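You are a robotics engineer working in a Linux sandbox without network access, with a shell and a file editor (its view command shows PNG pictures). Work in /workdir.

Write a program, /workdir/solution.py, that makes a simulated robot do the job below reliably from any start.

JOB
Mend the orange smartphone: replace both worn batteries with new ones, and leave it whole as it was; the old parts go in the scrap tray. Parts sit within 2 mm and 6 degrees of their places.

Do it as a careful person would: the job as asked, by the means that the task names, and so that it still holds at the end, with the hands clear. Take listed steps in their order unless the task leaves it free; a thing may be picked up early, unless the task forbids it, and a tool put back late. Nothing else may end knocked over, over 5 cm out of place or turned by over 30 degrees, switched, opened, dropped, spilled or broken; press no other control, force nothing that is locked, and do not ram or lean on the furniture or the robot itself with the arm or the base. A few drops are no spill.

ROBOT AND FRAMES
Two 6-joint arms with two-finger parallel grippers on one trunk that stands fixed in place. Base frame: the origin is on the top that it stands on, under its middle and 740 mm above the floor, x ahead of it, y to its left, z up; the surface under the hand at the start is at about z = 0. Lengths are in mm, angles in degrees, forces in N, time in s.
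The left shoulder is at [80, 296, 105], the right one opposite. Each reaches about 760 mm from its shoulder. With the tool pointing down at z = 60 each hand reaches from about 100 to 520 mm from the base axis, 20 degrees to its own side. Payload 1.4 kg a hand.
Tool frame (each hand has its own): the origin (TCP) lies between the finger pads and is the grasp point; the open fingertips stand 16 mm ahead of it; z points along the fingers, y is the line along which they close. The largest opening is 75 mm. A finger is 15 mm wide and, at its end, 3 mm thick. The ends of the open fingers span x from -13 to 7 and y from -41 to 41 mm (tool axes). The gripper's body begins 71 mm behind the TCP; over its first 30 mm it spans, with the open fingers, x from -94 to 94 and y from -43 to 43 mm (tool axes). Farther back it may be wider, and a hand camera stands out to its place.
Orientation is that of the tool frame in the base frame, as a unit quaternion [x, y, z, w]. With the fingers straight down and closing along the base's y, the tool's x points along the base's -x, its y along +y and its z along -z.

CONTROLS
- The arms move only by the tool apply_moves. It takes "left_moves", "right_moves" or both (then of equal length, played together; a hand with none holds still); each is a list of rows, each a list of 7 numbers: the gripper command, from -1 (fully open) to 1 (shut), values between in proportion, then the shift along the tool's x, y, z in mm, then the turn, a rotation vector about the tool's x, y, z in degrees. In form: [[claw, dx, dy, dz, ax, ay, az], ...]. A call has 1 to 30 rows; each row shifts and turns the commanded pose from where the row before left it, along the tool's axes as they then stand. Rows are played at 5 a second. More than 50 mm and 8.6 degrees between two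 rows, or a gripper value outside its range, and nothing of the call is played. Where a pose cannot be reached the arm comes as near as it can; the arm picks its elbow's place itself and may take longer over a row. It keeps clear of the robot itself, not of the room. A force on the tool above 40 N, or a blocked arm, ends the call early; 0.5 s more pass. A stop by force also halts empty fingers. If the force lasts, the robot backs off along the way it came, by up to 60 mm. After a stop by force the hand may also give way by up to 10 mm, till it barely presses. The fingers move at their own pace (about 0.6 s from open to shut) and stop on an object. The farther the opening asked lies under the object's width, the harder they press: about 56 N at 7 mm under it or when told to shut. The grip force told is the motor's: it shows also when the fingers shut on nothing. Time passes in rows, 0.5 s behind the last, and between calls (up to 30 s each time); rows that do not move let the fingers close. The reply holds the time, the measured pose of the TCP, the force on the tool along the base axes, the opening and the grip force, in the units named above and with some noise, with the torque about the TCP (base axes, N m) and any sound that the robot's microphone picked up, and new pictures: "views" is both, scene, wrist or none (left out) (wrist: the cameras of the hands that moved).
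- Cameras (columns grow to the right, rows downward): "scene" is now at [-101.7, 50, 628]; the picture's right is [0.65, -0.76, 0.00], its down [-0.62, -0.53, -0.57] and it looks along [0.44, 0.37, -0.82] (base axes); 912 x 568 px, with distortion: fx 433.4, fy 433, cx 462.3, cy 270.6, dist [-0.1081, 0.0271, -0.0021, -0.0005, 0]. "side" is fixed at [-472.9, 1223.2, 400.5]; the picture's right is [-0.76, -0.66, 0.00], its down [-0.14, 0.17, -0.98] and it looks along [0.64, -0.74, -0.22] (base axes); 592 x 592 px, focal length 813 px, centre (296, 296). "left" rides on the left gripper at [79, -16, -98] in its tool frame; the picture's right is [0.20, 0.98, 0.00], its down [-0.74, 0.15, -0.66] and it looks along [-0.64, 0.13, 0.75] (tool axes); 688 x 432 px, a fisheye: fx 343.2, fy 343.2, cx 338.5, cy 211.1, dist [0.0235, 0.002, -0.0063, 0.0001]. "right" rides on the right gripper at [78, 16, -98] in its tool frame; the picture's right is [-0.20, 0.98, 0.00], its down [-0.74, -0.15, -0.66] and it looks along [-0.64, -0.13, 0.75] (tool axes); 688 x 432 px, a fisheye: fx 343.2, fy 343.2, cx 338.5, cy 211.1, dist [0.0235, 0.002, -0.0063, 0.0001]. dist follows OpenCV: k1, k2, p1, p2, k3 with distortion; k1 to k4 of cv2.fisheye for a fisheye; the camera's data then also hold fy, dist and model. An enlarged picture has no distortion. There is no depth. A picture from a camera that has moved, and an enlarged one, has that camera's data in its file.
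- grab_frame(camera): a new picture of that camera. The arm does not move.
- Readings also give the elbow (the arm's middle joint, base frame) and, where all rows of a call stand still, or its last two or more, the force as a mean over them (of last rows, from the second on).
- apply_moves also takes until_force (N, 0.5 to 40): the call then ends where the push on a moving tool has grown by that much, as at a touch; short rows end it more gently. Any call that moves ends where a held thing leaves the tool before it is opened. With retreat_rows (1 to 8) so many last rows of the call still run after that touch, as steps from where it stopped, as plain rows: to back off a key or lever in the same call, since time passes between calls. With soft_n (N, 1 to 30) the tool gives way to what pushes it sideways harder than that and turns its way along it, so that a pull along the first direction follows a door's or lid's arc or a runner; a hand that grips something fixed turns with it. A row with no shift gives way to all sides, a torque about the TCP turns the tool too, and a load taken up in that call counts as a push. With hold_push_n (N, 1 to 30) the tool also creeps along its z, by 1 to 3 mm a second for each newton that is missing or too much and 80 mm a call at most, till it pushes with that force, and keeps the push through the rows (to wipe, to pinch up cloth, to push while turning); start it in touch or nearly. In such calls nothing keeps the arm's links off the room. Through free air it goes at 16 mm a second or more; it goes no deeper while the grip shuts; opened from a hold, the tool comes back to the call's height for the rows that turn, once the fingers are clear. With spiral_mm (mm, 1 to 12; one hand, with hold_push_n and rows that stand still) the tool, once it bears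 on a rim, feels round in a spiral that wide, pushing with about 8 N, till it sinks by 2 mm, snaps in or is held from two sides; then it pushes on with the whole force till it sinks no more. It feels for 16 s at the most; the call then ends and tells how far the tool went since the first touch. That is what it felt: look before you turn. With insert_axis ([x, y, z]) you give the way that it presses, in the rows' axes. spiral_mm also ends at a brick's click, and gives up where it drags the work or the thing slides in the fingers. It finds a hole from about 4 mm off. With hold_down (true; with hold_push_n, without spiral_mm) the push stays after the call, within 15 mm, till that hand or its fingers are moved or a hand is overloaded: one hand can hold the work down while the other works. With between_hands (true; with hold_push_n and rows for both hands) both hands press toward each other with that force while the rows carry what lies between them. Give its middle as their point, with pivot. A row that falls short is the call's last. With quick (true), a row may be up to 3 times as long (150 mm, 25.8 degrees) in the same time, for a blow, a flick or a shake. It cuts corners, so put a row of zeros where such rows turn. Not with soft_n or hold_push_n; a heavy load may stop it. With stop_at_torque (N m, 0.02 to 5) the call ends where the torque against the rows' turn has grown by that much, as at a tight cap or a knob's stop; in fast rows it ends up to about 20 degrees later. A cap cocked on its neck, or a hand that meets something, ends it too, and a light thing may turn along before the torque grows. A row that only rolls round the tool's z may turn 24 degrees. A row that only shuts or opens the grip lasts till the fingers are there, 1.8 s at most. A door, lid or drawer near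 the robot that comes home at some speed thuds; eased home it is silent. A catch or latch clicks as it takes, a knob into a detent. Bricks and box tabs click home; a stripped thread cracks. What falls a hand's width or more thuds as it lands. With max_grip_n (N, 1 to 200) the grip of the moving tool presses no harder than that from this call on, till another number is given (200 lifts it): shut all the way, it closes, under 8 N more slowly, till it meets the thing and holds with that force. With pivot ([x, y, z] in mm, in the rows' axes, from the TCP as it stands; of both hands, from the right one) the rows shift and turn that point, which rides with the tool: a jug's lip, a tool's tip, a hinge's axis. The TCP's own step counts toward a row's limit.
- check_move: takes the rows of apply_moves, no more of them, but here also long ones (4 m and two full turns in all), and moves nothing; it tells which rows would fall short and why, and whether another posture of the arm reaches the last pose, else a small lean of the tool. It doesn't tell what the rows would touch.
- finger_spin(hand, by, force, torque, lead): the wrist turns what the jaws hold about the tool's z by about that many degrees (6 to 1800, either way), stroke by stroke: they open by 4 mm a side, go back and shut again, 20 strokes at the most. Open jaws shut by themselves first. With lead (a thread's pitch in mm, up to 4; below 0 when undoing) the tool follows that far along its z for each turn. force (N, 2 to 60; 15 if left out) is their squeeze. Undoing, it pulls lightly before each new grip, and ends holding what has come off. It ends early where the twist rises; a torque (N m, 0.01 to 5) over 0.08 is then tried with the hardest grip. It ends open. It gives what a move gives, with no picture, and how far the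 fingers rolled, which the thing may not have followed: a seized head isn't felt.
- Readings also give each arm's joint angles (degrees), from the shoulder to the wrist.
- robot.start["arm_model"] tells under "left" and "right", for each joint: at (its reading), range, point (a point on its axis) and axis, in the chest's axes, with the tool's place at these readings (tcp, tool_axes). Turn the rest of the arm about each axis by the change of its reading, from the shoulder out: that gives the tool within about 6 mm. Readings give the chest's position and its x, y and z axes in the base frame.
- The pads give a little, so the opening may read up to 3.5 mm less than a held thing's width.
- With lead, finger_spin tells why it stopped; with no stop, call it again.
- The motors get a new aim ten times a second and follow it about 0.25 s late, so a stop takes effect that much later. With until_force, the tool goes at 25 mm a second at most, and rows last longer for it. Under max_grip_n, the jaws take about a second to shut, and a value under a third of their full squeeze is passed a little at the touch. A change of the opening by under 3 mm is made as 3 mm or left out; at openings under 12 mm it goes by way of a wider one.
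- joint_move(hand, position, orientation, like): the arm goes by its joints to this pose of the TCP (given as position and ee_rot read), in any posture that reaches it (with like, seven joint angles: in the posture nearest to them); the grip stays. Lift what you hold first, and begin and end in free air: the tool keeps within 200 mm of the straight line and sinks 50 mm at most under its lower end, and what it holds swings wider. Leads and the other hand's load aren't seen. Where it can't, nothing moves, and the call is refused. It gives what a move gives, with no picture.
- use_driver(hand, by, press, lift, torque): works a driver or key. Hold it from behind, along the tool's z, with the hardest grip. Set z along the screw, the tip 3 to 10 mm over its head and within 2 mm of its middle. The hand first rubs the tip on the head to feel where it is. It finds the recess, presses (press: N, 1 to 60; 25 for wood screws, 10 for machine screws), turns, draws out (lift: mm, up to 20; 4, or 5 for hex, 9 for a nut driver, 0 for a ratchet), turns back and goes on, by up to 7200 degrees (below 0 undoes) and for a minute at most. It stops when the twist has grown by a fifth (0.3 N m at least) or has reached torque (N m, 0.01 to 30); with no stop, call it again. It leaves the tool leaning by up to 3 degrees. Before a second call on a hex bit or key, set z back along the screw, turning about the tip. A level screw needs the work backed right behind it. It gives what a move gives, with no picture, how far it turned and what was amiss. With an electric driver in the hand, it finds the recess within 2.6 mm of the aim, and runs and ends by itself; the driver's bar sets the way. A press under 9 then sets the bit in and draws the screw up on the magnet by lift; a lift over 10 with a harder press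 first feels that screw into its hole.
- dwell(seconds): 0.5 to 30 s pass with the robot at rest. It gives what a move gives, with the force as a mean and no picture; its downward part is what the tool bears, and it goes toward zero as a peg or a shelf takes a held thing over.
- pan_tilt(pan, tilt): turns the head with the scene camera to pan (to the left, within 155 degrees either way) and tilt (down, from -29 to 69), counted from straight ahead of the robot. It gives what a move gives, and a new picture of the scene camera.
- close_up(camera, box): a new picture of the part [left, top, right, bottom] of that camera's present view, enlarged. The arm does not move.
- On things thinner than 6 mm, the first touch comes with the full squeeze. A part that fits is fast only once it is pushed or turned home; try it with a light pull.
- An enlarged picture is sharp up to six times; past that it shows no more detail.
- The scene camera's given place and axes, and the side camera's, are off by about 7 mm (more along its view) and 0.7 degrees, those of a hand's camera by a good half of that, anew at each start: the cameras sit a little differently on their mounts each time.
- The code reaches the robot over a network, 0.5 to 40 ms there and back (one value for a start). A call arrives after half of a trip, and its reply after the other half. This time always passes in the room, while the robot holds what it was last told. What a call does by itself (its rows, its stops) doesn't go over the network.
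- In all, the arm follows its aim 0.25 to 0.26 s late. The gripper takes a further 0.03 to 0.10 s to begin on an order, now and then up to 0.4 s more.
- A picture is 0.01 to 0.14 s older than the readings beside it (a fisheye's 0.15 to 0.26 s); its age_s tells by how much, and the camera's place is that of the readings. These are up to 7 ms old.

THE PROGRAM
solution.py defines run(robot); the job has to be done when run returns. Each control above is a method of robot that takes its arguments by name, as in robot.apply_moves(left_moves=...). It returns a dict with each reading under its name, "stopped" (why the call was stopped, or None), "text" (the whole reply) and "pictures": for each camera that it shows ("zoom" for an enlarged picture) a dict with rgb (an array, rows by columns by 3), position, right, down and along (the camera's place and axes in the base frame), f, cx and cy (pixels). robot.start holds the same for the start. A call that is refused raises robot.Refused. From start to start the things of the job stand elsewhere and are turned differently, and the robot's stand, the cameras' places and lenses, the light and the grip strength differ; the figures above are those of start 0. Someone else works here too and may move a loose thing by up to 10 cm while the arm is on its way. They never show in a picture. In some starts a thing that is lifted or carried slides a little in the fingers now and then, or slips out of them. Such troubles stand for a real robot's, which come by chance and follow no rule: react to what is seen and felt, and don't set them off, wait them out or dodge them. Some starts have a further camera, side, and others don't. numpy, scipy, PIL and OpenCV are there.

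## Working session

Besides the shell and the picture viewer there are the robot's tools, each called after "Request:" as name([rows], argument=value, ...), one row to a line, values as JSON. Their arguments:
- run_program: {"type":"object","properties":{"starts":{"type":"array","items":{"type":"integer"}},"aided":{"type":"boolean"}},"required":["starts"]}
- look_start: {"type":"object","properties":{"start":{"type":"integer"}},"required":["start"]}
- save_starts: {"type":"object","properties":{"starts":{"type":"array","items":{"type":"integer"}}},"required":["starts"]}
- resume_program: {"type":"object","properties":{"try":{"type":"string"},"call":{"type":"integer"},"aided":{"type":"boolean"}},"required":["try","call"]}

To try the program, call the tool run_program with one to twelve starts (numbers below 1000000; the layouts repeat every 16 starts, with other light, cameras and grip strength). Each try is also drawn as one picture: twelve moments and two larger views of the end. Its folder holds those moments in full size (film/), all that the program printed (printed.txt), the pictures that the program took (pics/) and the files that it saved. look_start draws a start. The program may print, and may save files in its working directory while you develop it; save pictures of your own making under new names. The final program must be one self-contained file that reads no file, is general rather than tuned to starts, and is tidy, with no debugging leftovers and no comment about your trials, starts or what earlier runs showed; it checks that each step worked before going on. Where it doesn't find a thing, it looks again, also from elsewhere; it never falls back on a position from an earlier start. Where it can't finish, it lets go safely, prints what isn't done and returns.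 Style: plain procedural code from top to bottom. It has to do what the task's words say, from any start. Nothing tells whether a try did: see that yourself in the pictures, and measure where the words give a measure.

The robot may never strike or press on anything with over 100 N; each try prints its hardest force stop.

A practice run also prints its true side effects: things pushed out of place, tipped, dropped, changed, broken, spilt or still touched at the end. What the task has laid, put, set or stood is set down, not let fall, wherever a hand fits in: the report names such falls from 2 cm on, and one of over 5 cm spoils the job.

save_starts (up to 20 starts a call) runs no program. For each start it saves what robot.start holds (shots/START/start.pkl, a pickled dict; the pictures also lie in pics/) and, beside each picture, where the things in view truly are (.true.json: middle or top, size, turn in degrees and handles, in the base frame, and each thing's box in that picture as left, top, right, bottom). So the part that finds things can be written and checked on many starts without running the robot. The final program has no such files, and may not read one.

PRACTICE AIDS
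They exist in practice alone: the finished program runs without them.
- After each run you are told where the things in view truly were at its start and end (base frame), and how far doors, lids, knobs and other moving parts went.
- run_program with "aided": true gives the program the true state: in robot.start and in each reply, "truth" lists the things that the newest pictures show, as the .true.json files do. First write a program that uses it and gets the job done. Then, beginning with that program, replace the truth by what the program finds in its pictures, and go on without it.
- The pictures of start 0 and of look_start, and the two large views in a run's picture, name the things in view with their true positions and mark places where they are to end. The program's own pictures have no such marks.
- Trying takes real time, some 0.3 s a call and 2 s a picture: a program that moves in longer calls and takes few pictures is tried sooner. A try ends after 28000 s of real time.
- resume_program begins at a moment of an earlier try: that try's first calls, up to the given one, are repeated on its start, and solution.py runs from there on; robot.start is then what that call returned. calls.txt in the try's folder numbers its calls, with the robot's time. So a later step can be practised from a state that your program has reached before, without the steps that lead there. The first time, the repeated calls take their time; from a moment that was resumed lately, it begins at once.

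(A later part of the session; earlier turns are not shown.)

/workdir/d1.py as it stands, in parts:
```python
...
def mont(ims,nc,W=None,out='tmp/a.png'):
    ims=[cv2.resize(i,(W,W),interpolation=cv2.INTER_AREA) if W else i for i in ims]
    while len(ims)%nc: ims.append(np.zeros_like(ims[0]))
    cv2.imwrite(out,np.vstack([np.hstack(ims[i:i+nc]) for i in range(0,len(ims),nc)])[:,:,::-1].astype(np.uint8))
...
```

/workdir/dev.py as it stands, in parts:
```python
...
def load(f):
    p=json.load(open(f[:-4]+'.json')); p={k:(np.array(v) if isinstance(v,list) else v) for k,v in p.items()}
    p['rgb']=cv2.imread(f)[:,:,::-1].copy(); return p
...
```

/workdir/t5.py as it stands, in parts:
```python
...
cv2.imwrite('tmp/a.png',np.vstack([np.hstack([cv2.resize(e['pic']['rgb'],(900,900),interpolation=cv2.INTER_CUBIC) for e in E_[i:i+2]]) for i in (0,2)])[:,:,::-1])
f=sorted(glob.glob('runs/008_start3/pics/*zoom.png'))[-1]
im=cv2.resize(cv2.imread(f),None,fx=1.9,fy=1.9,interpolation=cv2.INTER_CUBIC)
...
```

```bash
cd /workdir && ls && cat mk.sh && cat p1.py
```

```text
bundle.py
d1.py
dev.py
dv.py
e1.py
e2.py
e3.py
lib0.py
mk.sh
mont.py
p1.py
p2.py
pics
runs
shots
sil.py
solution.py
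sq.py
start0
t1.py
t10.py
t11.py
t2.py
t3.py
t4.py
t5.py
t6.py
t7.py
t8.py
t9.py
tmp
v1.py
vis0.py
#!/bin/bash
cat "$@" > solution.py
from types import SimpleNamespace

import cv2
import numpy as np
from numpy.linalg import inv, norm
from scipy.spatial.transform import Rotation

# ---------------------------------------------------------------- the things

TABLE, BLACK, ORANGE, COPPER = (190, 188, 175), (52, 52, 54), (205, 100, 48), (175, 95, 45)
WHITE, METAL, RED, GREEN_MAT = (195, 193, 180), (175, 175, 168), (170, 45, 45), (62, 135, 90)
CELL_BLUE, CELL_YELLOW, DULL, DULL_YELLOW = (45, 100, 185), (205, 180, 55), (135, 128, 105), (130, 115, 52)

# A part's frame lies in the middle of its top; the fingers close along its x.
# A mark is (colour, colour under it, x, y, width, length, corner radius, turn).
# A rim is (depth, edge radius) of the outline, for parts that stand out from the table.
COVER = dict(name='cover', size=(58, 132, 10), corner=8, colour=ORANGE, rim=None,
             marks=[(BLACK, ORANGE, 0, -14, 40, 78, 5, 0), (BLACK, ORANGE, 0, 51, 38, 20, 4, 0)])
SPEAKER = dict(name='speaker', size=(48, 26, 8.4), corner=0, colour=WHITE, rim=None,
               marks=[(BLACK, WHITE, 0, -5.2, 32, 12, 3, 0)])
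COIL = dict(name='coil', size=(48, 36, 8.4), corner=0, colour=BLACK, rim=(1.5, 0.3),
            marks=[(COPPER, BLACK, 0, 0, 33, 33, 16.5, 0), (BLACK, COPPER, 0, 0, 14, 14, 7, 0)])
SHIELD = dict(name='shield', size=(48, 30, 8.4), corner=0, colour=METAL, rim=None,
              marks=[(RED, METAL, 0, 9.5, 40, 7, 0, 0)]
              + [(BLACK, METAL, x, y, 2.3, 2.3, 1.15, 0) for x in (-14, 0, 14) for y in (-9, -2)])
WORN_CELL = dict(name='worn battery', size=(40, 30, 7), corner=1, colour=DULL, rim=None,
                 marks=[(DULL_YELLOW, DULL, 14.83, 0, 7.65, 27.3, 0, 0)]
                 + [(RED, DULL, -3.6, 0, 30, 2, 0, turn) for turn in (-41.5, 41.5)])
NEW_CELL = dict(name='new battery', size=(40, 30, 7), corner=1, colour=CELL_BLUE, rim=(7, 1),
                marks=[(CELL_YELLOW, CELL_BLUE, 14.83, 0, 7.65, 27.3, 0, 0)])

LIGHT, BLUE, WARM, GREEN = np.eye(4)


# ---------------------------------------------------------------- geometry

def pose(place=(0, 0, 0), turn=(0, 0, 0)):
    T = np.eye(4)
    T[:3, :3] = Rotation.from_rotvec(turn, degrees=True).as_matrix()
    T[:3, 3] = place
    return T


def level(place, yaw):
    return pose(place, (0, 0, yaw))


def place_of(T):
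    return T[:3, 3].copy()


def turn_of(T):
    return Rotation.from_matrix(T[:3, :3]).as_rotvec(degrees=True)


def yaw_of(T):
    return np.degrees(np.arctan2(T[1, 0], T[0, 0]))


def tilt_of(T):
    return np.degrees(np.arccos(np.clip(T[2, 2], -1, 1)))


def wrap(angle):
    return (angle + 180) % 360 - 180


def apply(T, points):
    return np.asarray(points, float) @ T[:3, :3].T + T[:3, 3]


def outline(x, y, width, length, radius, turn=0, spacing=1.5):
    """Points and outward normals round a rectangle with rounded corners."""
    points, normals = [], []
    half = np.array([width, length, 0]) / 2
    for quarter in range(4):
        out, along = level((0, 0, 0), 90 * quarter)[:3, :2].T
        straight = abs(along) @ half - max(radius, 1)
        count = round(2 * straight / spacing)
        for i in range(count):
            normals.append(out)
            points.append(out * half + along * straight * ((2 * i + 1) / count - 1))
        count = max(round(radius * np.pi / 2 / spacing), 2) if radius > 1 else 0
        for i in range(count):
            angle = (i + 0.5) / count * np.pi / 2
            normals.append(out * np.cos(angle) + along * np.sin(angle))
            points.append((out + along) * (half - radius) + radius * normals[-1])
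    T = level((x, y, 0), turn)
    return apply(T, points), np.array(normals) @ T[:3, :3].T


def silhouette(points, normals, bottom, top, radius, eye):
    """The outline of a slab with rounded edges as it shows from the eye."""
    points = points - radius * normals
    faces_eye = np.sum((eye - points) * normals, 1) > radius
    points[:, 2] = np.where(faces_eye, bottom + radius, top - radius)
    out = np.cross(np.cross([0, 0, 1], normals), eye - points)
    out *= (np.sign(np.sum(out * normals, 1)) / norm(out, axis=1))[:, None]
    return points + radius * out, normals


# ---------------------------------------------------------------- pictures

def camera_pose(pic):
    T = pose(pic['position'])
    T[:3, :3] = Rotation.from_matrix(np.array([pic['right'], pic['down'], pic['along']]).T).as_matrix()
    return T


def pixels(pic, points):
    """Where points, given in the camera's frame, show in its picture."""
    xy = points[..., :2] / np.maximum(points[..., 2:], 1)
    if pic.get('model') == 'radial':
        r2 = np.minimum(np.sum(xy * xy, -1, keepdims=True), 4)
        xy = xy * (1 + pic['dist'][0] * r2 + pic['dist'][1] * r2 ** 2)
    return xy * pic['f'] + [pic['cx'], pic['cy']]


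def tones(rgb):
    """Brightness, blueness, warmth and greenness, in logs so that shade and exposure hardly matter."""
    r, g, b = np.moveaxis(np.log(np.asarray(rgb, np.float32) + 8), -1, 0)
    return np.stack([(r + g + b) / 3, np.maximum(b - r, 0), np.maximum(r - b, 0), g - (r + b) / 2], -1)


def top_view(pic, camera, plane, reach, scale=1.0):
    """The picture as seen square on a plane; columns run along the plane's x, rows along its y."""
    steps = np.arange(-round(reach * scale), round(reach * scale) + 1) / scale
    x, y = np.meshgrid(steps, steps)
    at = pixels(pic, apply(inv(camera) @ plane, np.dstack([x, y, 0 * x]))).astype(np.float32)
    return cv2.remap(pic['soft'], at[..., 0], at[..., 1], cv2.INTER_LINEAR, borderValue=TABLE)


def soften(pic):
    return dict(pic, soft=cv2.GaussianBlur(pic['rgb'].astype(np.float32), (0, 0), 0.7))


def edge_set(points, normals, step, along=None):
    """Edge samples: place, normal, direction, and the change of tones from outside to inside."""
    along = np.cross([0, 0, 1], normals) if along is None else along
    return np.hstack([points, normals, along, np.tile(step / (step @ step), (len(points), 1))])


def plate_edges(eye):
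    """The blue clamp plate and its sliding jaw, in the phone's frame."""
    plate = silhouette(*outline(0, 0, 84, 200.2, 0, spacing=3), 4.6, 8.9, 1.9, eye)
    points, normals = silhouette(*outline(0, -73.5, 34.75, 11.9, 0), 19.2, 21.2, 0.5, eye)
    free = normals[:, 1] < 0.5
    return np.vstack([edge_set(*plate, 0.7 * BLUE), edge_set(points[free], normals[free], 0.7 * LIGHT - 0.5 * BLUE)])


def part_edges(part, eye):
    sets = [edge_set(*outline(*shape), tones(colour) - tones(under)) for colour, under, *shape in part.marks]
    if part.rim:
        points, normals = outline(0, 0, *part.size[:2], part.corner)
        step = tones(part.colour) - tones(TABLE)
        step = step * BLUE if step @ BLUE > 0.5 else step
        sets.append(edge_set(*silhouette(points, normals, -part.rim[0], 0, part.rim[1], eye), step))
    return np.vstack(sets)


def finger_edges(opening):
    """The lower edges of the pads and the outer edges of the fingertips, in the tool's frame."""
    sets, along = [], np.linspace(0, 1, 12)[:, None]
    for side in (-1, 1):
        for start, run, normal in (((5, opening / 2, 16), (-9, 0, 0), -1), ((7, opening / 2 + 3.04, 14), (0, 2.16, -12), 1)):
            start, run = np.array([start, run]) * [1, side, 1]
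            sets.append(edge_set(start + along * run, np.tile([0, normal * side, 0], (12, 1)), -LIGHT,
                                 np.tile(run / norm(run), (12, 1))))
    return np.vstack(sets)


def find_edges(pic, seen_from, edges, reach):
    """Looks across each edge sample, up to reach pixels, for its change of tones."""
    points, normals, along, steps = np.split(edges, [3, 6, 9], 1)
    at = pixels(pic, apply(seen_from, points))
    along = pixels(pic, apply(seen_from, points + 0.1 * along)) - at
    along /= norm(along, axis=1)[:, None]
    across = along[:, ::-1] * [1, -1]
    across *= np.sign(np.sum(across * (pixels(pic, apply(seen_from, points + 0.1 * normals)) - at), 1))[:, None]
    offsets = np.arange(-reach - 4, reach + 5)
    colours = 0
    for aside in (-1.5, 0, 1.5):
        line = (at[:, None] + offsets[:, None] * across[:, None] + aside * along[:, None]).astype(np.float32)
        colours += cv2.remap(pic['soft'], line[..., 0], line[..., 1], cv2.INTER_LINEAR, borderMode=cv2.BORDER_REPLICATE) / 3
    height = np.sum(tones(colours) * steps[:, None], 2)
    drop = np.lib.stride_tricks.sliding_window_view(height, 9, 1) @ [0, 0.3, 0.4, 0.3, 0, -0.3, -0.4, -0.3, 0]
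    best = np.argmax(drop * (1 - 0.4 * (offsets[4:-4] / reach) ** 2), 1)
    rows = np.arange(len(edges))
    window = colours[rows[:, None], best[:, None] + np.arange(9)]
    outside = window[:, -2:].mean(1, keepdims=True)
    change = window[:, :2].mean(1, keepdims=True) - outside
    inside_share = np.sum((window[:, 1:-1] - outside) * change, 2) / np.maximum(np.sum(change ** 2, 2), 1)
    found = at + (offsets[best + 4] - 3.5 + np.clip(inside_share, 0, 1).sum(1))[:, None] * across
    in_view = (found > 4).all(1) & (found < np.array(pic['rgb'].shape[1::-1]) - 5).all(1)
    return found, across, in_view & (drop[rows, best] > 0.35)


def fit(pic, before, after, edges_for, spread, reaches):
    """Finds the small shift with which before @ shift @ after lays a model on the picture.

    Returns the shift and the share of the model's edges that then agree with the picture."""
    x, spread = np.zeros(6), np.array(spread, float)
    for reach in reaches:
        seen_from = before @ pose(x[:3], x[3:]) @ after
        edges = edges_for(place_of(inv(seen_from)))
        found, across, good = find_edges(pic, seen_from, edges, reach)

        def misses(v):
            at = pixels(pic, apply(before @ pose(v[:3], v[3:]) @ after, edges[good, :3]))
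            return np.sum((at - found[good]) * across[good], 1)

        for i in range(8):
            miss = misses(x)
            slope = np.array([misses(x + 1e-3 * unit) - miss for unit in np.eye(6)]) / 1e-3
            weighted = slope / (1 + (miss / max(reach * 0.65 ** i, 1)) ** 2) ** 2
            x = x - np.linalg.solve(weighted @ slope.T + np.diag(spread ** -2), weighted @ miss + x / spread ** 2)
    fit.dbg = (found, good, misses(x), np.sqrt(np.diag(inv(weighted @ slope.T + np.diag(spread ** -2)))))  # DEV
    return pose(x[:3], x[3:]), np.sum(abs(misses(x)) < 1.2) / len(edges)


def fit_part(pic, camera, part, guess, spread, reaches):
    shift, agreed = fit(pic, inv(camera) @ guess, np.eye(4), lambda eye: part_edges(part, eye), spread, reaches)
    return guess @ shift, agreed


def coloured_area(pic, camera, around, reach, is_colour, size):
    """Pose of the patch of a colour whose size is nearest to the given one; its x runs along its length."""
    mask = is_colour(*np.moveaxis(tones(top_view(pic, camera, around, reach)), -1, 0)).astype(np.uint8)
    mask = cv2.morphologyEx(mask, cv2.MORPH_OPEN, np.ones((3, 3), np.uint8))
    best, least = None, 50
    for contour in cv2.findContours(mask, cv2.RETR_EXTERNAL, cv2.CHAIN_APPROX_SIMPLE)[0]:
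        middle, sides, angle = cv2.minAreaRect(contour)
        miss = abs(max(sides) - size[0]) + abs(min(sides) - size[1])
        if miss < least:
            best, least = around @ level((*(np.array(middle) - reach), 0), angle + 90 * (sides[0] < sides[1])), miss
    return best


def is_red(light, blue, warm, green):
    return (warm > 0.6) & (green < -0.25)


def is_green(light, blue, warm, green):
    return (green > 0.3) & (blue < 0.7) & (warm < 0.3)


def template(part):
    """The part's top, painted at one pixel to the millimetre."""
    half = np.array(part.size[:2]) // 2 - 1
    image = np.full((*(4 * (2 * half[::-1] + 1)), 3), part.colour, np.float32)
    for colour, _, *shape in part.marks:
        corners = (outline(*shape, spacing=0.3)[0][:, :2] + half) * 4 + 1.5
        cv2.fillPoly(image, [np.round(corners).astype(np.int32)], colour)
    return tones(cv2.GaussianBlur(cv2.resize(image, None, fx=0.25, fy=0.25, interpolation=cv2.INTER_AREA), (0, 0), 0.8))


def matches(pic, camera, part, around, reach, turn):
    """Likeness and pose of the places that look most like the part, within reach and turn of a pose."""
    wanted = template(part)
    margin = max(wanted.shape) // 2
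    found = []
    for yaw in sorted(np.arange(-turn, turn + 1, 6), key=abs):
        plane = level(place_of(around), yaw_of(around) + yaw)
        view = tones(cv2.GaussianBlur(top_view(pic, camera, plane, reach + margin), (0, 0), 0.6))
        product = cv2.matchTemplate(view, wanted - wanted.mean((0, 1)), cv2.TM_CCORR)
        area = wanted.shape[1::-1]
        cut = tuple(slice(n // 2, -(n // 2)) for n in wanted.shape[:2])
        variance = (cv2.blur(view ** 2, area) - cv2.blur(view, area) ** 2).sum(2)[cut]
        likeness = 2 * product / np.prod(area) / (variance + wanted.var((0, 1)).sum())
        for _ in range(3):
            _, best, _, at = cv2.minMaxLoc(likeness)
            found.append((best, plane @ pose((*(np.array(at) - np.array(likeness.shape[::-1]) // 2), 0))))
            cv2.circle(likeness, at, 20, -1, -1)
    kept = []
    for best, where in sorted(found, key=lambda match: -match[0]):
        if best > 0.45 and all(norm(place_of(where) - place_of(other)) > 20 for _, other in kept):
            kept.append((best, where))
    return kept[:4]
```

```bash
cd /workdir && cat p2.py && cat dv.py && cat e3.py && cat d1.py
```

```text
# ---------------------------------------------------------------- the arm

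# The hand's frame lies between the fingertips, z up, x along the closing line; the camera looks along its y.
TIP = pose((0.75, 0, 16), np.array([180, -180, 0]) / np.sqrt(2))
NEAR_VIEW, WIDE_VIEW = [180, 0, 500, 320], [128, 0, 560, 432]
S = SimpleNamespace()


class Setback(Exception):
    """A step did not work."""


def remember(reply):
    S.read = pose(reply['left_position'], Rotation.from_quat(reply['left_ee_rot']).as_rotvec(degrees=True)) @ TIP
    S.width = reply['left_gripper_width']
    S.reply = reply
    return reply


def polar(place):
    """Distance and direction of a place from the arm's upright axis."""
    x, y = place[:2] - S.axis
    return np.hypot(x, y), np.degrees(np.arctan2(y, x))


def from_polar(radius, direction, height):
    return np.r_[S.axis + apply(level((0, 0, 0), direction), (radius, 0, 0))[:2], height]


def slant_at(T):
    """The error of the read orientation, which turns with the arm."""
    swing = level((0, 0, 0), polar(place_of(T))[1])[:3, :3]
    return swing @ S.slant @ swing.T


def hand():
    """Where the hand truly is: the reading, put right by what the camera last showed."""
    T = pose(place_of(S.read) + S.offset)
    T[:3, :3] = slant_at(S.read) @ S.read[:3, :3]
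    return T


def as_read(T):
    read = pose(place_of(T) - S.offset)
    read[:3, :3] = slant_at(read).T @ T[:3, :3]
    return read


def correct_hand(T):
    swing = level((0, 0, 0), polar(place_of(S.read))[1])[:3, :3]
    S.offset = place_of(T) - place_of(S.read)
    S.slant = swing.T @ T[:3, :3] @ S.read[:3, :3].T @ swing


def shifted(T, by):
    return pose(by) @ T


def follow(path, **options):
    """Plays one row for each hand pose of the path."""
    tools = [S.read @ inv(TIP)] + [as_read(T) @ inv(TIP) for T in path]
    steps = [inv(a) @ b for a, b in zip(tools, tools[1:])]
    rows = [[float(v) for v in (1 - S.opening / 37.5, *place_of(step), *turn_of(step))] for step in steps]
    for first in range(0, len(rows), 30):
        remember(S.robot.apply_moves(left_moves=rows[first:first + 30], **options))
        note('move', len(rows), options, S.reply['stopped'], 'F', S.reply['left_wrist_force'], 'w', S.width, 'hand', rel6(hand()), 'err', dif6(hand(), path[-1]), sound())  # DEV
        if S.reply['stopped']:
            break
    return S.reply['stopped']


def line(start, goal, stride):
    turn = turn_of(inv(start) @ goal)
    shift = place_of(goal) - place_of(start)
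    count = int(max(norm(shift) / stride, norm(turn) / 6)) + 1
    return [shifted(start, shift * i / count) @ pose(turn=turn * i / count) for i in range(1, count + 1)]


def within_reach(T):
    """Leans a hand pose outward where the wrist could not bend far enough to point straight down."""
    radius, direction = polar(place_of(T))
    for lean in np.arange(0, 40, 1.0):
        wrist = np.array([radius - 18, T[2, 3] - 105]) + 256 * np.array([-np.sin(np.radians(lean)), np.cos(np.radians(lean))])
        span = norm(wrist)
        bend = np.arccos(np.clip((span ** 2 + 252 ** 2 - 264 ** 2) / (2 * span * 252), -1, 1))
        if np.degrees(np.arctan2(wrist[1], wrist[0]) - bend) - lean < 5:
            break
    leaning = pose(turn=apply(level((0, 0, 0), direction), (0, -lean, 0))) @ T
    leaning[:3, 3] = T[:3, 3]
    return leaning


def roll_of(T):
    """The angle of the last wrist joint for a hand pose."""
    return wrap(yaw_of(T) + 90 - polar(place_of(T))[1])


def swing(goal):
    """Moves the hand on an arc about the arm's axis, so that it stays within its reach and its roll."""
    start = hand()
    a, b = (np.array([*polar(place_of(T)), T[2, 3], roll_of(T)]) for T in (start, goal))
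    count = int(max(abs(b - a) / [25, min(1400 / max(a[0], b[0]), 6), 25, 12])) + 1
    corners = [start]
    for i in range(1, count):
        radius, direction, height, roll = a + (b - a) * i / count
        corners.append(within_reach(level(from_polar(radius, direction, height), roll + direction - 90)))
    corners.append(goal)
    return follow([T for here, there in zip(corners, corners[1:]) for T in line(here, there, 40)])


def look(box=NEAR_VIEW):
    """A picture from the hand's camera."""
    S.pic = soften(S.robot.close_up(camera='left', box=box)['pictures']['zoom'])
    S.npic += 1  # DEV
    return S.pic


def camera():
    return hand() @ S.mount


def see_plate(spread=(2, 2, 2, 0.4, 0.4, 0.4), reaches=(20, 8, 4)):
    """Puts the hand's pose right from the clamp plate in the last picture."""
    shift, agreed = fit(S.pic, inv(S.mount), inv(hand()) @ S.phone, plate_edges, spread, reaches)
    if agreed > 0.25:
        correct_hand(hand() @ inv(shift))
    note('plate pic', S.npic, round(agreed, 2), 'hand', rel6(hand()), 'jump', six(inv(shift)), 'sd', fit.dbg[3])  # DEV
    return agreed > 0.25


np.set_printoptions(precision=2, suppress=True, linewidth=220)
TRACE = []
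S.npic = 0
def six(T): return np.r_[place_of(T), turn_of(T)]
def rel6(T): return six(inv(S.phone) @ T) if hasattr(S, 'phone') else six(T)
def dif6(A, B): return np.r_[place_of(A) - place_of(B), turn_of(A @ inv(B))]
def sound():
    return [l for l in S.reply['text'].replace('. ', '\n').split('\n') if 'sound' in l or 'click' in l or 'thud' in l] or ''
def note(*a):
    with open('trace.txt', 'a') as f: print(f"[{S.reply['clock']}]", *a, file=f)


def begin(robot):
    S.robot = robot
    remember(robot.start)
    S.axis = np.array(robot.start['arm_model']['left']['point'][0][:2]) + robot.start['chest position'][:2]
    S.offset, S.slant, S.opening = np.zeros(3), np.eye(3), 75
    S.mount = inv(S.read) @ camera_pose(robot.start['pictures']['left'])
    r, a = polar(place_of(hand()))
    swing(level(from_polar(230, a, 110), yaw_of(hand())))
    swing(level(from_polar(230, 80, 110), 80))
    look()
    eye = pose(place_of(S.mount))
    shift, ok = fit(S.pic, inv(S.mount) @ eye, inv(eye) @ inv(TIP), lambda e: finger_edges(S.width), (4, 4, 4, .3, .3, .3), (48, 24, 12, 6, 3))
    S.mount = eye @ inv(shift) @ inv(eye) @ S.mount
    note('mount', six(shift), ok)
    pic = soften(robot.grab_frame(camera='scene')['pictures']['scene'])
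    cover = SimpleNamespace(**COVER)
    T = matches(pic, camera_pose(pic), cover, pose((330, 330, 34)), 150, 12)[0][1]
    swing(T @ pose((0, 0, 55)))
    look()
    T = matches(S.pic, camera(), cover, T, 50, 12)[0][1]
    T, ok = fit_part(S.pic, camera(), cover, T, (5, 5, 10, 4, 4, 4), (30, 15, 6, 3))
    S.phone = level((*T[:2, 3], 0), 0)
    correct_hand(S.phone @ pose((0, 0, 34)) @ inv(T) @ hand())
    note('cover', six(T), ok)
    see_plate()


def dither(goal, amp, n):
    return [shifted(goal, amp * (1 - i / n) * np.array([np.cos(i * 2.1), np.cos(i * 2.1 + 1), 0.6 * np.sin(i * 2.1)])) for i in range(n + 1)]


def run(robot):
    begin(robot)
    goal = S.phone @ pose((0, -11, 32))
    for rep in range(2):
        for mode in 'ABC':
            swing(S.phone @ pose((-100, (-60, 60)[rep], 55)))
            swing(shifted(goal, (0, 0, 20)))
            look(); see_plate()
            follow(line(hand(), shifted(goal, (0, 0, 12 if mode == 'C' else 0)), 4))
            for i in range(7):
                look(); see_plate()
                g = shifted(goal, (0, 0, max(12 - 2 * i, 0))) if mode == 'C' else goal
                note('RES', mode, i, dif6(hand(), g), 'read', place_of(S.read))
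                if i == 6: break
                if mode == 'A': follow([goal, goal])
                if mode == 'B': follow(dither(goal, 3, 9) + [goal])
                if mode == 'C': follow(line(hand(), shifted(g, (0, 0, -2)), 1.2))
            h = hand()
            follow(line(h, shifted(h, (0, 0, -5)), 1.2))
            look(); see_plate()
            note('RES', mode, 'drop', dif6(hand(), shifted(h, (0, 0, -5))))
            follow(line(hand(), shifted(goal, (0, 0, 25)), 8))
from p1 import *
import pickle
np.set_printoptions(precision=2,suppress=True,linewidth=200)
NS=SimpleNamespace
def six(T): return np.r_[T[:3,3],turn_of(T)]
def readpose(r): return pose(r['left_position'],Rotation.from_quat(r['left_ee_rot']).as_rotvec(degrees=True))
def draw(pic,im=None):
    im=pic['rgb'].copy() if im is None else im; f,g,m,_=fit.dbg
    for u,r in zip(f[g],m): cv2.circle(im,tuple(np.round(u).astype(int)),1,(0,255,0) if abs(r)<1.2 else (255,0,255),-1)
    return im
def mont(ims,nc,W=None,out='tmp/a.png'):
    ims=[cv2.resize(i,(W,W),interpolation=cv2.INTER_AREA) if W else i for i in ims]
    while len(ims)%nc: ims.append(np.zeros_like(ims[0]))
    cv2.imwrite(out,np.vstack([np.hstack(ims[i:i+nc]) for i in range(0,len(ims),nc)])[:,:,::-1].astype(np.uint8))
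def crop(pic,T,im,h=150):
    c=pixels(pic,apply(T,[0,0,0])); return cv2.getRectSubPix(im,(2*h,2*h),(round(c[0])+.5,round(c[1])+.5))
def bundle(views,par,free,model,rounds=(5,3,3)):
    """views: dict(pic,T); model(par,view,eye)-> edges"""
    for reach in rounds:
        obs=[]
        for v in views:
            eye=inv(v['T'])[:3,3]; obs.append((eye,)+find_edges(v['pic'],v['T'],model(par,v,eye),reach))
        for it in range(5):
            nf=len(free); HS=np.zeros((nf,nf)); gS=np.zeros(nf); keep=[]; allr=[]
            for v,(eye,f,n,ok) in zip(views,obs):
                def res(P,T): return np.sum((pixels(v['pic'],apply(T,P))-f[ok])*n[ok],1)
                P=model(par,v,eye)[ok,:3]; r=res(P,v['T']); allr.append(r)
                A=np.array([(res(model({**par,k:par[k]+1e-4},v,eye)[ok,:3],v['T'])-r)/1e-4 for k in free]).T
                B=np.array([(res(P,v['T']@pose(e[:3],e[3:]))-r)/1e-3 for e in 1e-3*np.eye(6)]).T
                w=1/(1+(r/max(.6,reach*.5**it))**2)**2
                Hb=inv(B.T@(B*w[:,None])+1e-2*np.eye(6)); C=A.T@(B*w[:,None]); gb=B.T@(w*r)
                HS+=A.T@(A*w[:,None])-C@Hb@C.T; gS+=A.T@(w*r)-C@Hb@gb; keep.append((Hb,C,gb))
            d=-np.linalg.solve(HS+1e-2*np.eye(nf),gS)
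            for k,x in zip(free,d): par[k]+=x
            for v,(Hb,C,gb) in zip(views,keep):
                e=-Hb@(gb+C.T@d); v['T']=v['T']@pose(e[:3],e[3:])
    r=np.concatenate(allr); sd=np.sqrt(np.diag(inv(HS+1e-2*np.eye(nf))))*.5
    print(' '.join(f'{k}={par[k]:.2f}({s:.2f})' for k,s in zip(free,sd)),'| med',np.median(abs(r)).round(2),'inl',np.mean(abs(r)<1).round(2))
```

View /workdir/start0/pics/000_scene.png

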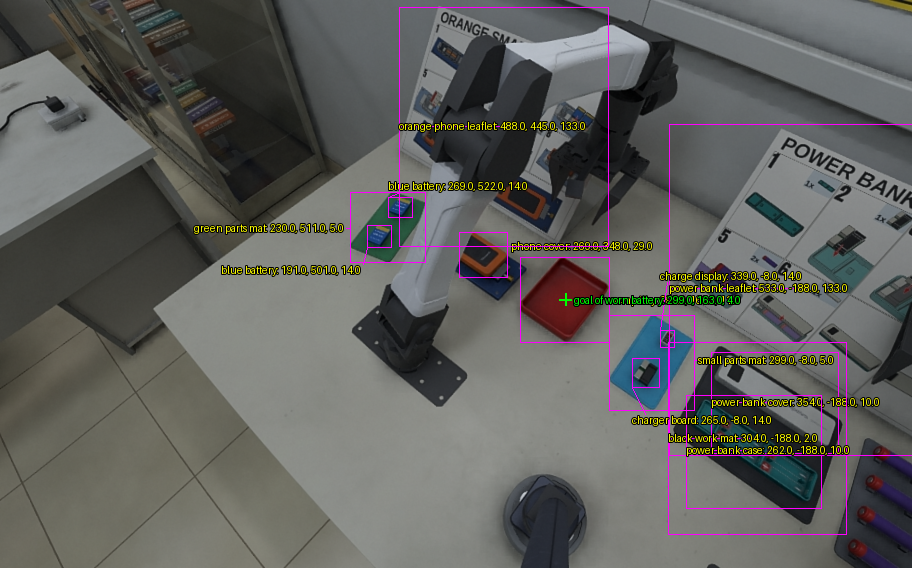

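```bash
cd /workdir && ls runs; ls runs/008_start3 runs/008_start3/pics | head -80; cat runs/010_start0/trace.txt | head -30; cat runs/010_start0/printed.txt | tail -30
```

```text
002_start1
003_start3
004_start3
005_start3
006_start3
007_start18
007_start21
007_start3
008_start3
009_start0
009_start1
009_start10
009_start11
009_start12
009_start2
009_start4
009_start5
009_start6
009_start7
009_start8
009_start9
010_start0
010_start10
010_start6
010_start8
runs/008_start3:
calls.txt
film
film.png
log.pkl
pics
printed.txt
solution.py

runs/008_start3/pics:
045_left.json
045_left.png
046_zoom.json
046_zoom.png
047_zoom.json
047_zoom.png
051_zoom.json
051_zoom.png
054_zoom.json
054_zoom.png
058_zoom.json
058_zoom.png
067_zoom.json
067_zoom.png
070_zoom.json
070_zoom.png
076_zoom.json
076_zoom.png
078_scene.json
078_scene.png
081_zoom.json
081_zoom.png
085_zoom.json
085_zoom.png
087_zoom.json
087_zoom.png
096_zoom.json
096_zoom.png
099_zoom.json
099_zoom.png
105_zoom.json
105_zoom.png
108_scene.json
108_scene.png
111_zoom.json
111_zoom.png
115_zoom.json
115_zoom.png
117_zoom.json
117_zoom.png
126_zoom.json
126_zoom.png
129_zoom.json
129_zoom.png
135_zoom.json
135_zoom.png
137_scene.json
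137_scene.png
140_zoom.json
140_zoom.png
144_zoom.json
144_zoom.png
149_zoom.json
149_zoom.png
158_zoom.json
158_zoom.png
161_zoom.json
161_zoom.png
167_zoom.json
167_zoom.png
169_scene.json
169_scene.png
172_zoom.json
172_zoom.png
175_zoom.json
175_zoom.png
178_zoom.json
178_zoom.png
186_zoom.json
186_zoom.png
[1.6] move 5 {} None F [1.4, -0.3, 0.8] w 75.0 hand [282.65 244.27 111.    -0.36   0.18 -90.  ] err [-0.83 -1.39  1.   -0.11  0.34 -0.  ] 
[8.1] move 32 {} None F [-0.3, 0.9, 0.1] w 75.0 hand [124.18 522.91 109.7    0.09  -0.43  68.57] err [ 24.24  -3.6   -0.3    0.32  -0.26 -11.43] 
[9.1] move 32 {} None F [0.6, -0.8, 0.2] w 75.0 hand [101.41 529.98 110.1    0.18  -0.53  79.44] err [ 1.47  3.48  0.1   0.44 -0.27 -0.55] 
[9.1] mount [ 0.56 -4.39  8.76  0.02  0.39 -0.34] 1.0
[14.8] move 24 {} None F [-1.4, 0.0, -0.1] w 75.0 hand [264.34 347.34  90.11  -0.41  -0.08   0.97] err [ 1.34 -0.66  1.11 -0.41 -0.08  0.97] 
[14.8] cover [271.69 343.58  35.01  -0.65  -1.42  -1.45] 1.0
[14.8] plate pic 2 0.6 hand [-6.17  2.3  89.23  0.59  1.16  2.41] jump [-0.12 -0.66 -0.07  0.33 -0.17 -0.02] sd [0.37 0.5  0.15 0.16 0.23 0.04]
[16.2] move 4 {} None F [0.5, 0.4, 1.5] w 75.0 hand [-85.46 -53.52  59.54   0.49  -0.05  -0.03] err [14.54  6.48  4.54  0.49 -0.05 -0.03] 
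[17.6] move 4 {} None F [-0.6, -0.8, 0.3] w 75.0 hand [ -4.45 -13.46  50.35  -0.23   0.53  -0.02] err [-4.45 -2.46 -1.65 -0.23  0.53 -0.02] 
[17.6] plate pic 3 0.69 hand [ -8.19 -18.79  50.69  -0.24   0.53  -0.84] jump [-3.74 -5.34  0.29 -0.01  0.   -0.82] sd [0.12 0.05 0.09 0.06 0.13 0.03]
[19.4] move 6 {} None F [0.3, 0.4, 0.6] w 75.0 hand [ 4.2  -9.46 33.59  0.22 -0.41 -0.21] err [ 4.2   1.54  1.59  0.22 -0.41 -0.21] 
[19.4] plate pic 4 0.51 hand [ 7.95 -7.64 33.99  0.09 -0.32 -0.39] jump [ 3.75  1.84  0.37 -0.13  0.09 -0.19] sd [0.08 0.05 0.09 0.08 0.13 0.03]
[19.4] RES A 0 [ 7.95  3.36  1.99  0.09 -0.32 -0.39] read [278.44 340.92  34.12]
[20.4] move 2 {} None F [0.7, 0.2, -0.6] w 75.0 hand [ -0.23 -10.72  30.89  -0.22   0.32  -0.22] err [-0.23  0.28 -1.11 -0.22  0.32 -0.22] 
[20.4] plate pic 5 0.63 hand [  0.36 -10.18  29.73  -0.11   0.22  -0.12] jump [ 0.6   0.56 -1.16  0.12 -0.1   0.1 ] sd [0.08 0.04 0.08 0.07 0.14 0.03]
[20.4] RES A 1 [ 0.36  0.82 -2.27 -0.11  0.22 -0.12] read [270.26 337.83  31.02]
[21.4] move 2 {} None F [0.2, 0.5, -0.1] w 75.0 hand [ -0.03 -10.51  32.03   0.14  -0.51   0.03] err [-0.03  0.49  0.03  0.14 -0.51  0.03] 
[21.4] plate pic 6 0.62 hand [  0.01 -10.32  31.08  -0.03  -0.09  -0.04] jump [ 0.03  0.19 -0.95 -0.18  0.42 -0.07] sd [0.09 0.04 0.08 0.07 0.14 0.03]
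[21.4] RES A 2 [ 0.01  0.68 -0.92 -0.03 -0.09 -0.04] read [269.87 337.5   33.32]
[22.4] move 2 {} None F [0.1, 0.3, -0.2] w 75.0 hand [  0.01 -11.02  31.48  -0.03  -0.09   0.12] err [ 0.01 -0.02 -0.52 -0.03 -0.09  0.12] 
[22.4] plate pic 7 0.64 hand [ -0.33 -10.79  32.23   0.08  -0.41   0.23] jump [-0.34  0.22  0.74  0.1  -0.32  0.11] sd [0.09 0.04 0.08 0.07 0.14 0.03]
[22.4] RES A 3 [-0.33  0.21  0.23  0.08 -0.41  0.23] read [269.87 336.8   33.72]
[23.4] move 2 {} None F [-1.3, -0.8, 0.0] w 75.0 hand [ -1.25 -11.56  32.33  -0.17  -0.01   0.07] err [-1.25 -0.56  0.33 -0.17 -0.01  0.07] 
[23.4] plate pic 8 0.62 hand [ -1.7  -11.3   31.85  -0.12  -0.04   0.24] jump [-0.45  0.26 -0.48  0.05 -0.03  0.17] sd [0.09 0.04 0.07 0.07 0.14 0.03]
[23.4] RES A 4 [-1.7  -0.3  -0.15 -0.12 -0.04  0.24] read [268.95 336.03  33.82]
[24.4] move 2 {} None F [1.4, 0.4, 0.0] w 75.0 hand [  0.52 -10.68  31.85  -0.04  -0.12   0.24] err [ 0.52  0.32 -0.15 -0.04 -0.12  0.24] 
[24.4] plate pic 9 0.67 hand [  0.89 -10.35  32.74  -0.05  -0.12   0.29] jump [ 0.37  0.32  0.89 -0.01  0.01  0.06] sd [0.08 0.04 0.08 0.07 0.13 0.03]
[24.4] RES A 5 [ 0.89  0.65  0.74 -0.05 -0.12  0.29] read [271.18 336.65  33.82]
[25.4] move 2 {} None F [-0.8, 0.3, -0.6] w 75.0 hand [  0.4  -12.1   32.04  -0.21   0.53  -0.18] err [ 0.4  -1.1   0.04 -0.21  0.53 -0.18] 
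[25.4] plate pic 10 0.7 hand [  0.48 -12.2   32.2   -0.16   0.43  -0.2 ] jump [ 0.08 -0.11  0.16  0.06 -0.1  -0.02] sd [0.08 0.03 0.08 0.07 0.13 0.03]
```

```bash
cd /workdir && cat > t12.py <<'E'
from d1 import *
import glob
fs=sorted(glob.glob('runs/008_start3/pics/*zoom.png'))
print(len(fs))
ims=[]
for f in fs[:36]:
    im=cv2.imread(f)[:,:,::-1].copy(); im=cv2.resize(im,(300,300)); cv2.putText(im,f.split('/')[-1][:3],(5,20),0,.7,(255,0,0),2); ims.append(im)
mont(ims,6)
E
python3 t12.py; cat runs/008_start3/solution.py | tail -90; python3 -c "
import pickle
L=pickle.load(open('runs/008_start3/log.pkl','rb')); print(type(L),len(L)); print([ (l.get('tag') if isinstance(l,dict) else l[0]) for l in L]); print(L[0].keys() if isinstance(L[0],dict) else '')"
```

```text
41
    t=pix(pic,apply(T,P+0.1*tg))-uv; t/=np.linalg.norm(t,axis=1)[:,None]
    n=np.c_[t[:,1],-t[:,0]]; n*=np.sign(np.sum(n*(pix(pic,apply(T,P+0.1*N))-uv),1))[:,None]
    k=np.arange(-reach-4,reach+5)
    prof=0
    for s in (-2,-1,0,1,2):
        q=(uv[:,None]+k[None,:,None]*n[:,None]+s*t[:,None]).astype(np.float32)
        prof=prof+cv2.remap(img,q[...,0],q[...,1],cv2.INTER_LINEAR,borderMode=cv2.BORDER_REPLICATE)/5
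    L=np.log(prof+8)
    sc=np.sum((L[:,2:-6]+L[:,3:-5]-L[:,5:-3]-L[:,6:-2])/2*np.reshape(w,(-1,1,3)),2)
    j=np.argmax(sc,1); i=np.arange(len(P)); best=sc[i,j]; j=j+4
    win=prof[i[:,None],j[:,None]+np.arange(-4,5)]
    a=win[:,:2].mean(1); b=win[:,-2:].mean(1); d=a-b
    fr=np.clip(np.sum((win-b[:,None])*d[:,None],2)/np.maximum(np.sum(d*d,1),1)[:,None],0,1)
    off=k[j]-3.5+fr[:,1:-1].sum(1)
    m=uv+off[:,None]*n
    H,W=img.shape[:2]
    ok=(best>minstep)&(m.min(1)>4)&(m[:,0]<W-5)&(m[:,1]<H-5)&(C[:,2]>20)
    return m,n,ok
def fit(pic,T,P,N,w,reaches=(40,20,8,4),sig=(20,20,20,5,5,5),tg=None):
    T0=T.copy(); x=np.zeros(6); sig=np.array(sig,float)
    for reach in reaches:
        m,n,ok=measure(pic,T0@twist(x),P,N,w,reach,tg=tg)
        res=lambda x: np.sum((pix(pic,apply(T0@twist(x),P[ok]))-m[ok])*n[ok],1)
        for it in range(8):
            r=res(x); J=np.array([(res(x+1e-3*e)-r)/1e-3 for e in np.eye(6)]).T
            c=max(reach*0.6**it,0.8); wt=1/(1+(r/c)**2)**2
            x=x-np.linalg.solve(J.T@(J*wt[:,None])+np.diag(1/sig**2),J.T@(wt*r)+x/sig**2)
    r=res(x)
    return T0@twist(x),(np.abs(r)<1.2).sum(),len(r),np.median(np.abs(r))
def ortho(pic,T,z,x0,x1,y0,y1,s=8):
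    """picture right = +y, down = +x"""
    Y,X=np.meshgrid(np.arange(y0,y1,1/s),np.arange(x0,x1,1/s))
    uv=pix(pic,apply(T,np.dstack([X,Y,np.full_like(X,z)]))).astype(np.float32)
    return cv2.remap(pic['rgb'],uv[...,0],uv[...,1],cv2.INTER_CUBIC)
def grid(im,x0,x1,y0,y1,s,step=10):
    im=im.copy()
    for x in range(int(np.ceil(x0/step))*step,int(x1),step):
        v=int(round((x-x0)*s)); im[v,::4]=(0,255,0); cv2.putText(im,str(x),(2,v-2),0,0.4,(255,255,0),1)
    for y in range(int(np.ceil(y0/step))*step,int(y1),step):
        u=int(round((y-y0)*s)); im[::4,u]=(0,255,0); cv2.putText(im,str(y),(u+2,12),0,0.4,(255,255,0),1)
    return im
def sil(P,N,z0,z1,r,eye):
    """silhouette of a slab with rounded edges seen from eye"""
    P=P.copy(); face=np.sum((eye-P)*N,1)>0
    P[:,2]=np.where(face,z0+r,z1-r); P-=r*N
    v=eye-P; tg=np.cross([0,0,1.],N); u=np.cross(tg,v); u/=np.linalg.norm(u,axis=1)[:,None]; u*=np.sign(np.sum(u*N,1))[:,None]
    return P+r*u,N
DOWN=down(90)
def locate(robot,tag='',box=(180,0,500,320)):
    pic=snap(robot,box,tag)
    read=frame(S.p,S.R)
    cam=S.fix@read@S.mount; T=inv(cam)
    P,N=sil(*rrect(0,0,83.86,199.64,0,0,(40,20,0),3),0,9.84,2.64,cam[:3,3])
    T,*st=fit(pic,T,P,N,[-1,0,1],(12,6,4),(3,3,3,.5,.5,.5))
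    pic.pop('img')
    new=inv(T)@inv(S.mount); d=untwist(inv(S.fix@read)@new)
    S.fix=new@inv(read); LOG[-1]['tool']=new
    print('  loc',tag,st,'tip',apply(new,[0.75,0,16]),'rot',Rot.from_matrix(new[:3,:3]@DOWN.T).as_rotvec(degrees=True),'d',d)
def goF(robot,tip,R=None,**k):
    R=DOWN if R is None else R
    T=inv(S.fix)@frame(tip,R)@frame([-0.75,0,-16])
    return go(robot,T[:3,3],T[:3,:3],**k)
def tipF(): return apply(S.fix@frame(S.p,S.R),[0.75,0,16])
def run(robot):
    upd(robot.start); S.claw=-1
    go(robot,[319,353,80],down(90)); go(robot,[319,353,70],down(90))
    z=robot.grab_frame(camera='left')['pictures']['left']
    M=inv(frame(S.p,S.R))@camframe(z); S.mount=frame([2.78,-.08,.21])@M@twist([0,0,0,.04,.26,-.17])
    S.fix=inv(frame([319,348,0])@twist([5,5,.5,-.4,-1.8,1.35]))@camframe(z)@inv(S.mount)@inv(frame(S.p,S.R))
    locate(robot);locate(robot)
    for name,y,w,top,park in (('speaker',-47,48,30.6,(150,330)),('coil',-11,48,30.6,(215,330)),('shield',27,48,30.6,(190,420)),('b1',-26,40,29,(350,150)),('b2',7,40,29,(350,190))):
        print('=====',name)
        goF(robot,[0,y,45],claw=claw_for(w+8)); goF(robot,[0,y,38]); locate(robot,name+'_above')
        goF(robot,[0,y,34],n=4); goF(robot,[0,y,26],n=6); locate(robot,name+'_at')
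        for k in range(3):
            if abs(tipF()[2]-25.5)>0.7: rel(robot,[0,0,25.5-tipF()[2]],n=2)
        rel(robot,[0,0,0],claw=1,max_grip_n=20,tag='grip'); locate(robot,name+'_grip')
        for i in range(7): rel(robot,[0,0,2],tag='lift')
        locate(robot,name+'_up')
        rel(robot,[0,0,25],n=3)
        go(robot,[park[0],park[1],70],down(90)); snap(robot,tag=name+'_carry')
        go(robot,[park[0],park[1],36],down(90))
        rel(robot,[0,0,-30],n=20,until_force=3,tag='touch')
        rel(robot,[0,0,0],claw=claw_for(w+10)); rel(robot,[0,0,20],n=3); snap(robot,tag=name+'_parked'); rel(robot,[0,0,30],n=3)
        r=robot.grab_frame(camera='scene'); truth(r)
    for y in (-47,-11,27,70):
        goF(robot,[0,y,50],claw=-1);goF(robot,[0,y,50]); locate(robot,'empty'); snap(robot,(260,0,420,160),'empty_z')
    go(robot,[230,480,100],down(90))
    r=robot.grab_frame(camera='scene'); cu(robot,'scene',r['pictures']['scene'],[319,348,25],38,1.5)
    dump()
<class 'list'> 40
['', '', 'speaker_above', 'speaker_at', 'speaker_grip', 'speaker_up', 'speaker_carry', 'speaker_parked', 'coil_above', 'coil_at', 'coil_grip', 'coil_up', 'coil_carry', 'coil_parked', 'shield_above', 'shield_at', 'shield_grip', 'shield_up', 'shield_carry', 'shield_parked', 'b1_above', 'b1_at', 'b1_grip', 'b1_up', 'b1_carry', 'b1_parked', 'b2_above', 'b2_at', 'b2_grip', 'b2_up', 'b2_carry', 'b2_parked', 'empty', 'empty_z', 'empty', 'empty_z', 'empty', 'empty_z', 'empty', 'empty_z']
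dict_keys(['tag', 'pic', 'r', 'tool'])
```

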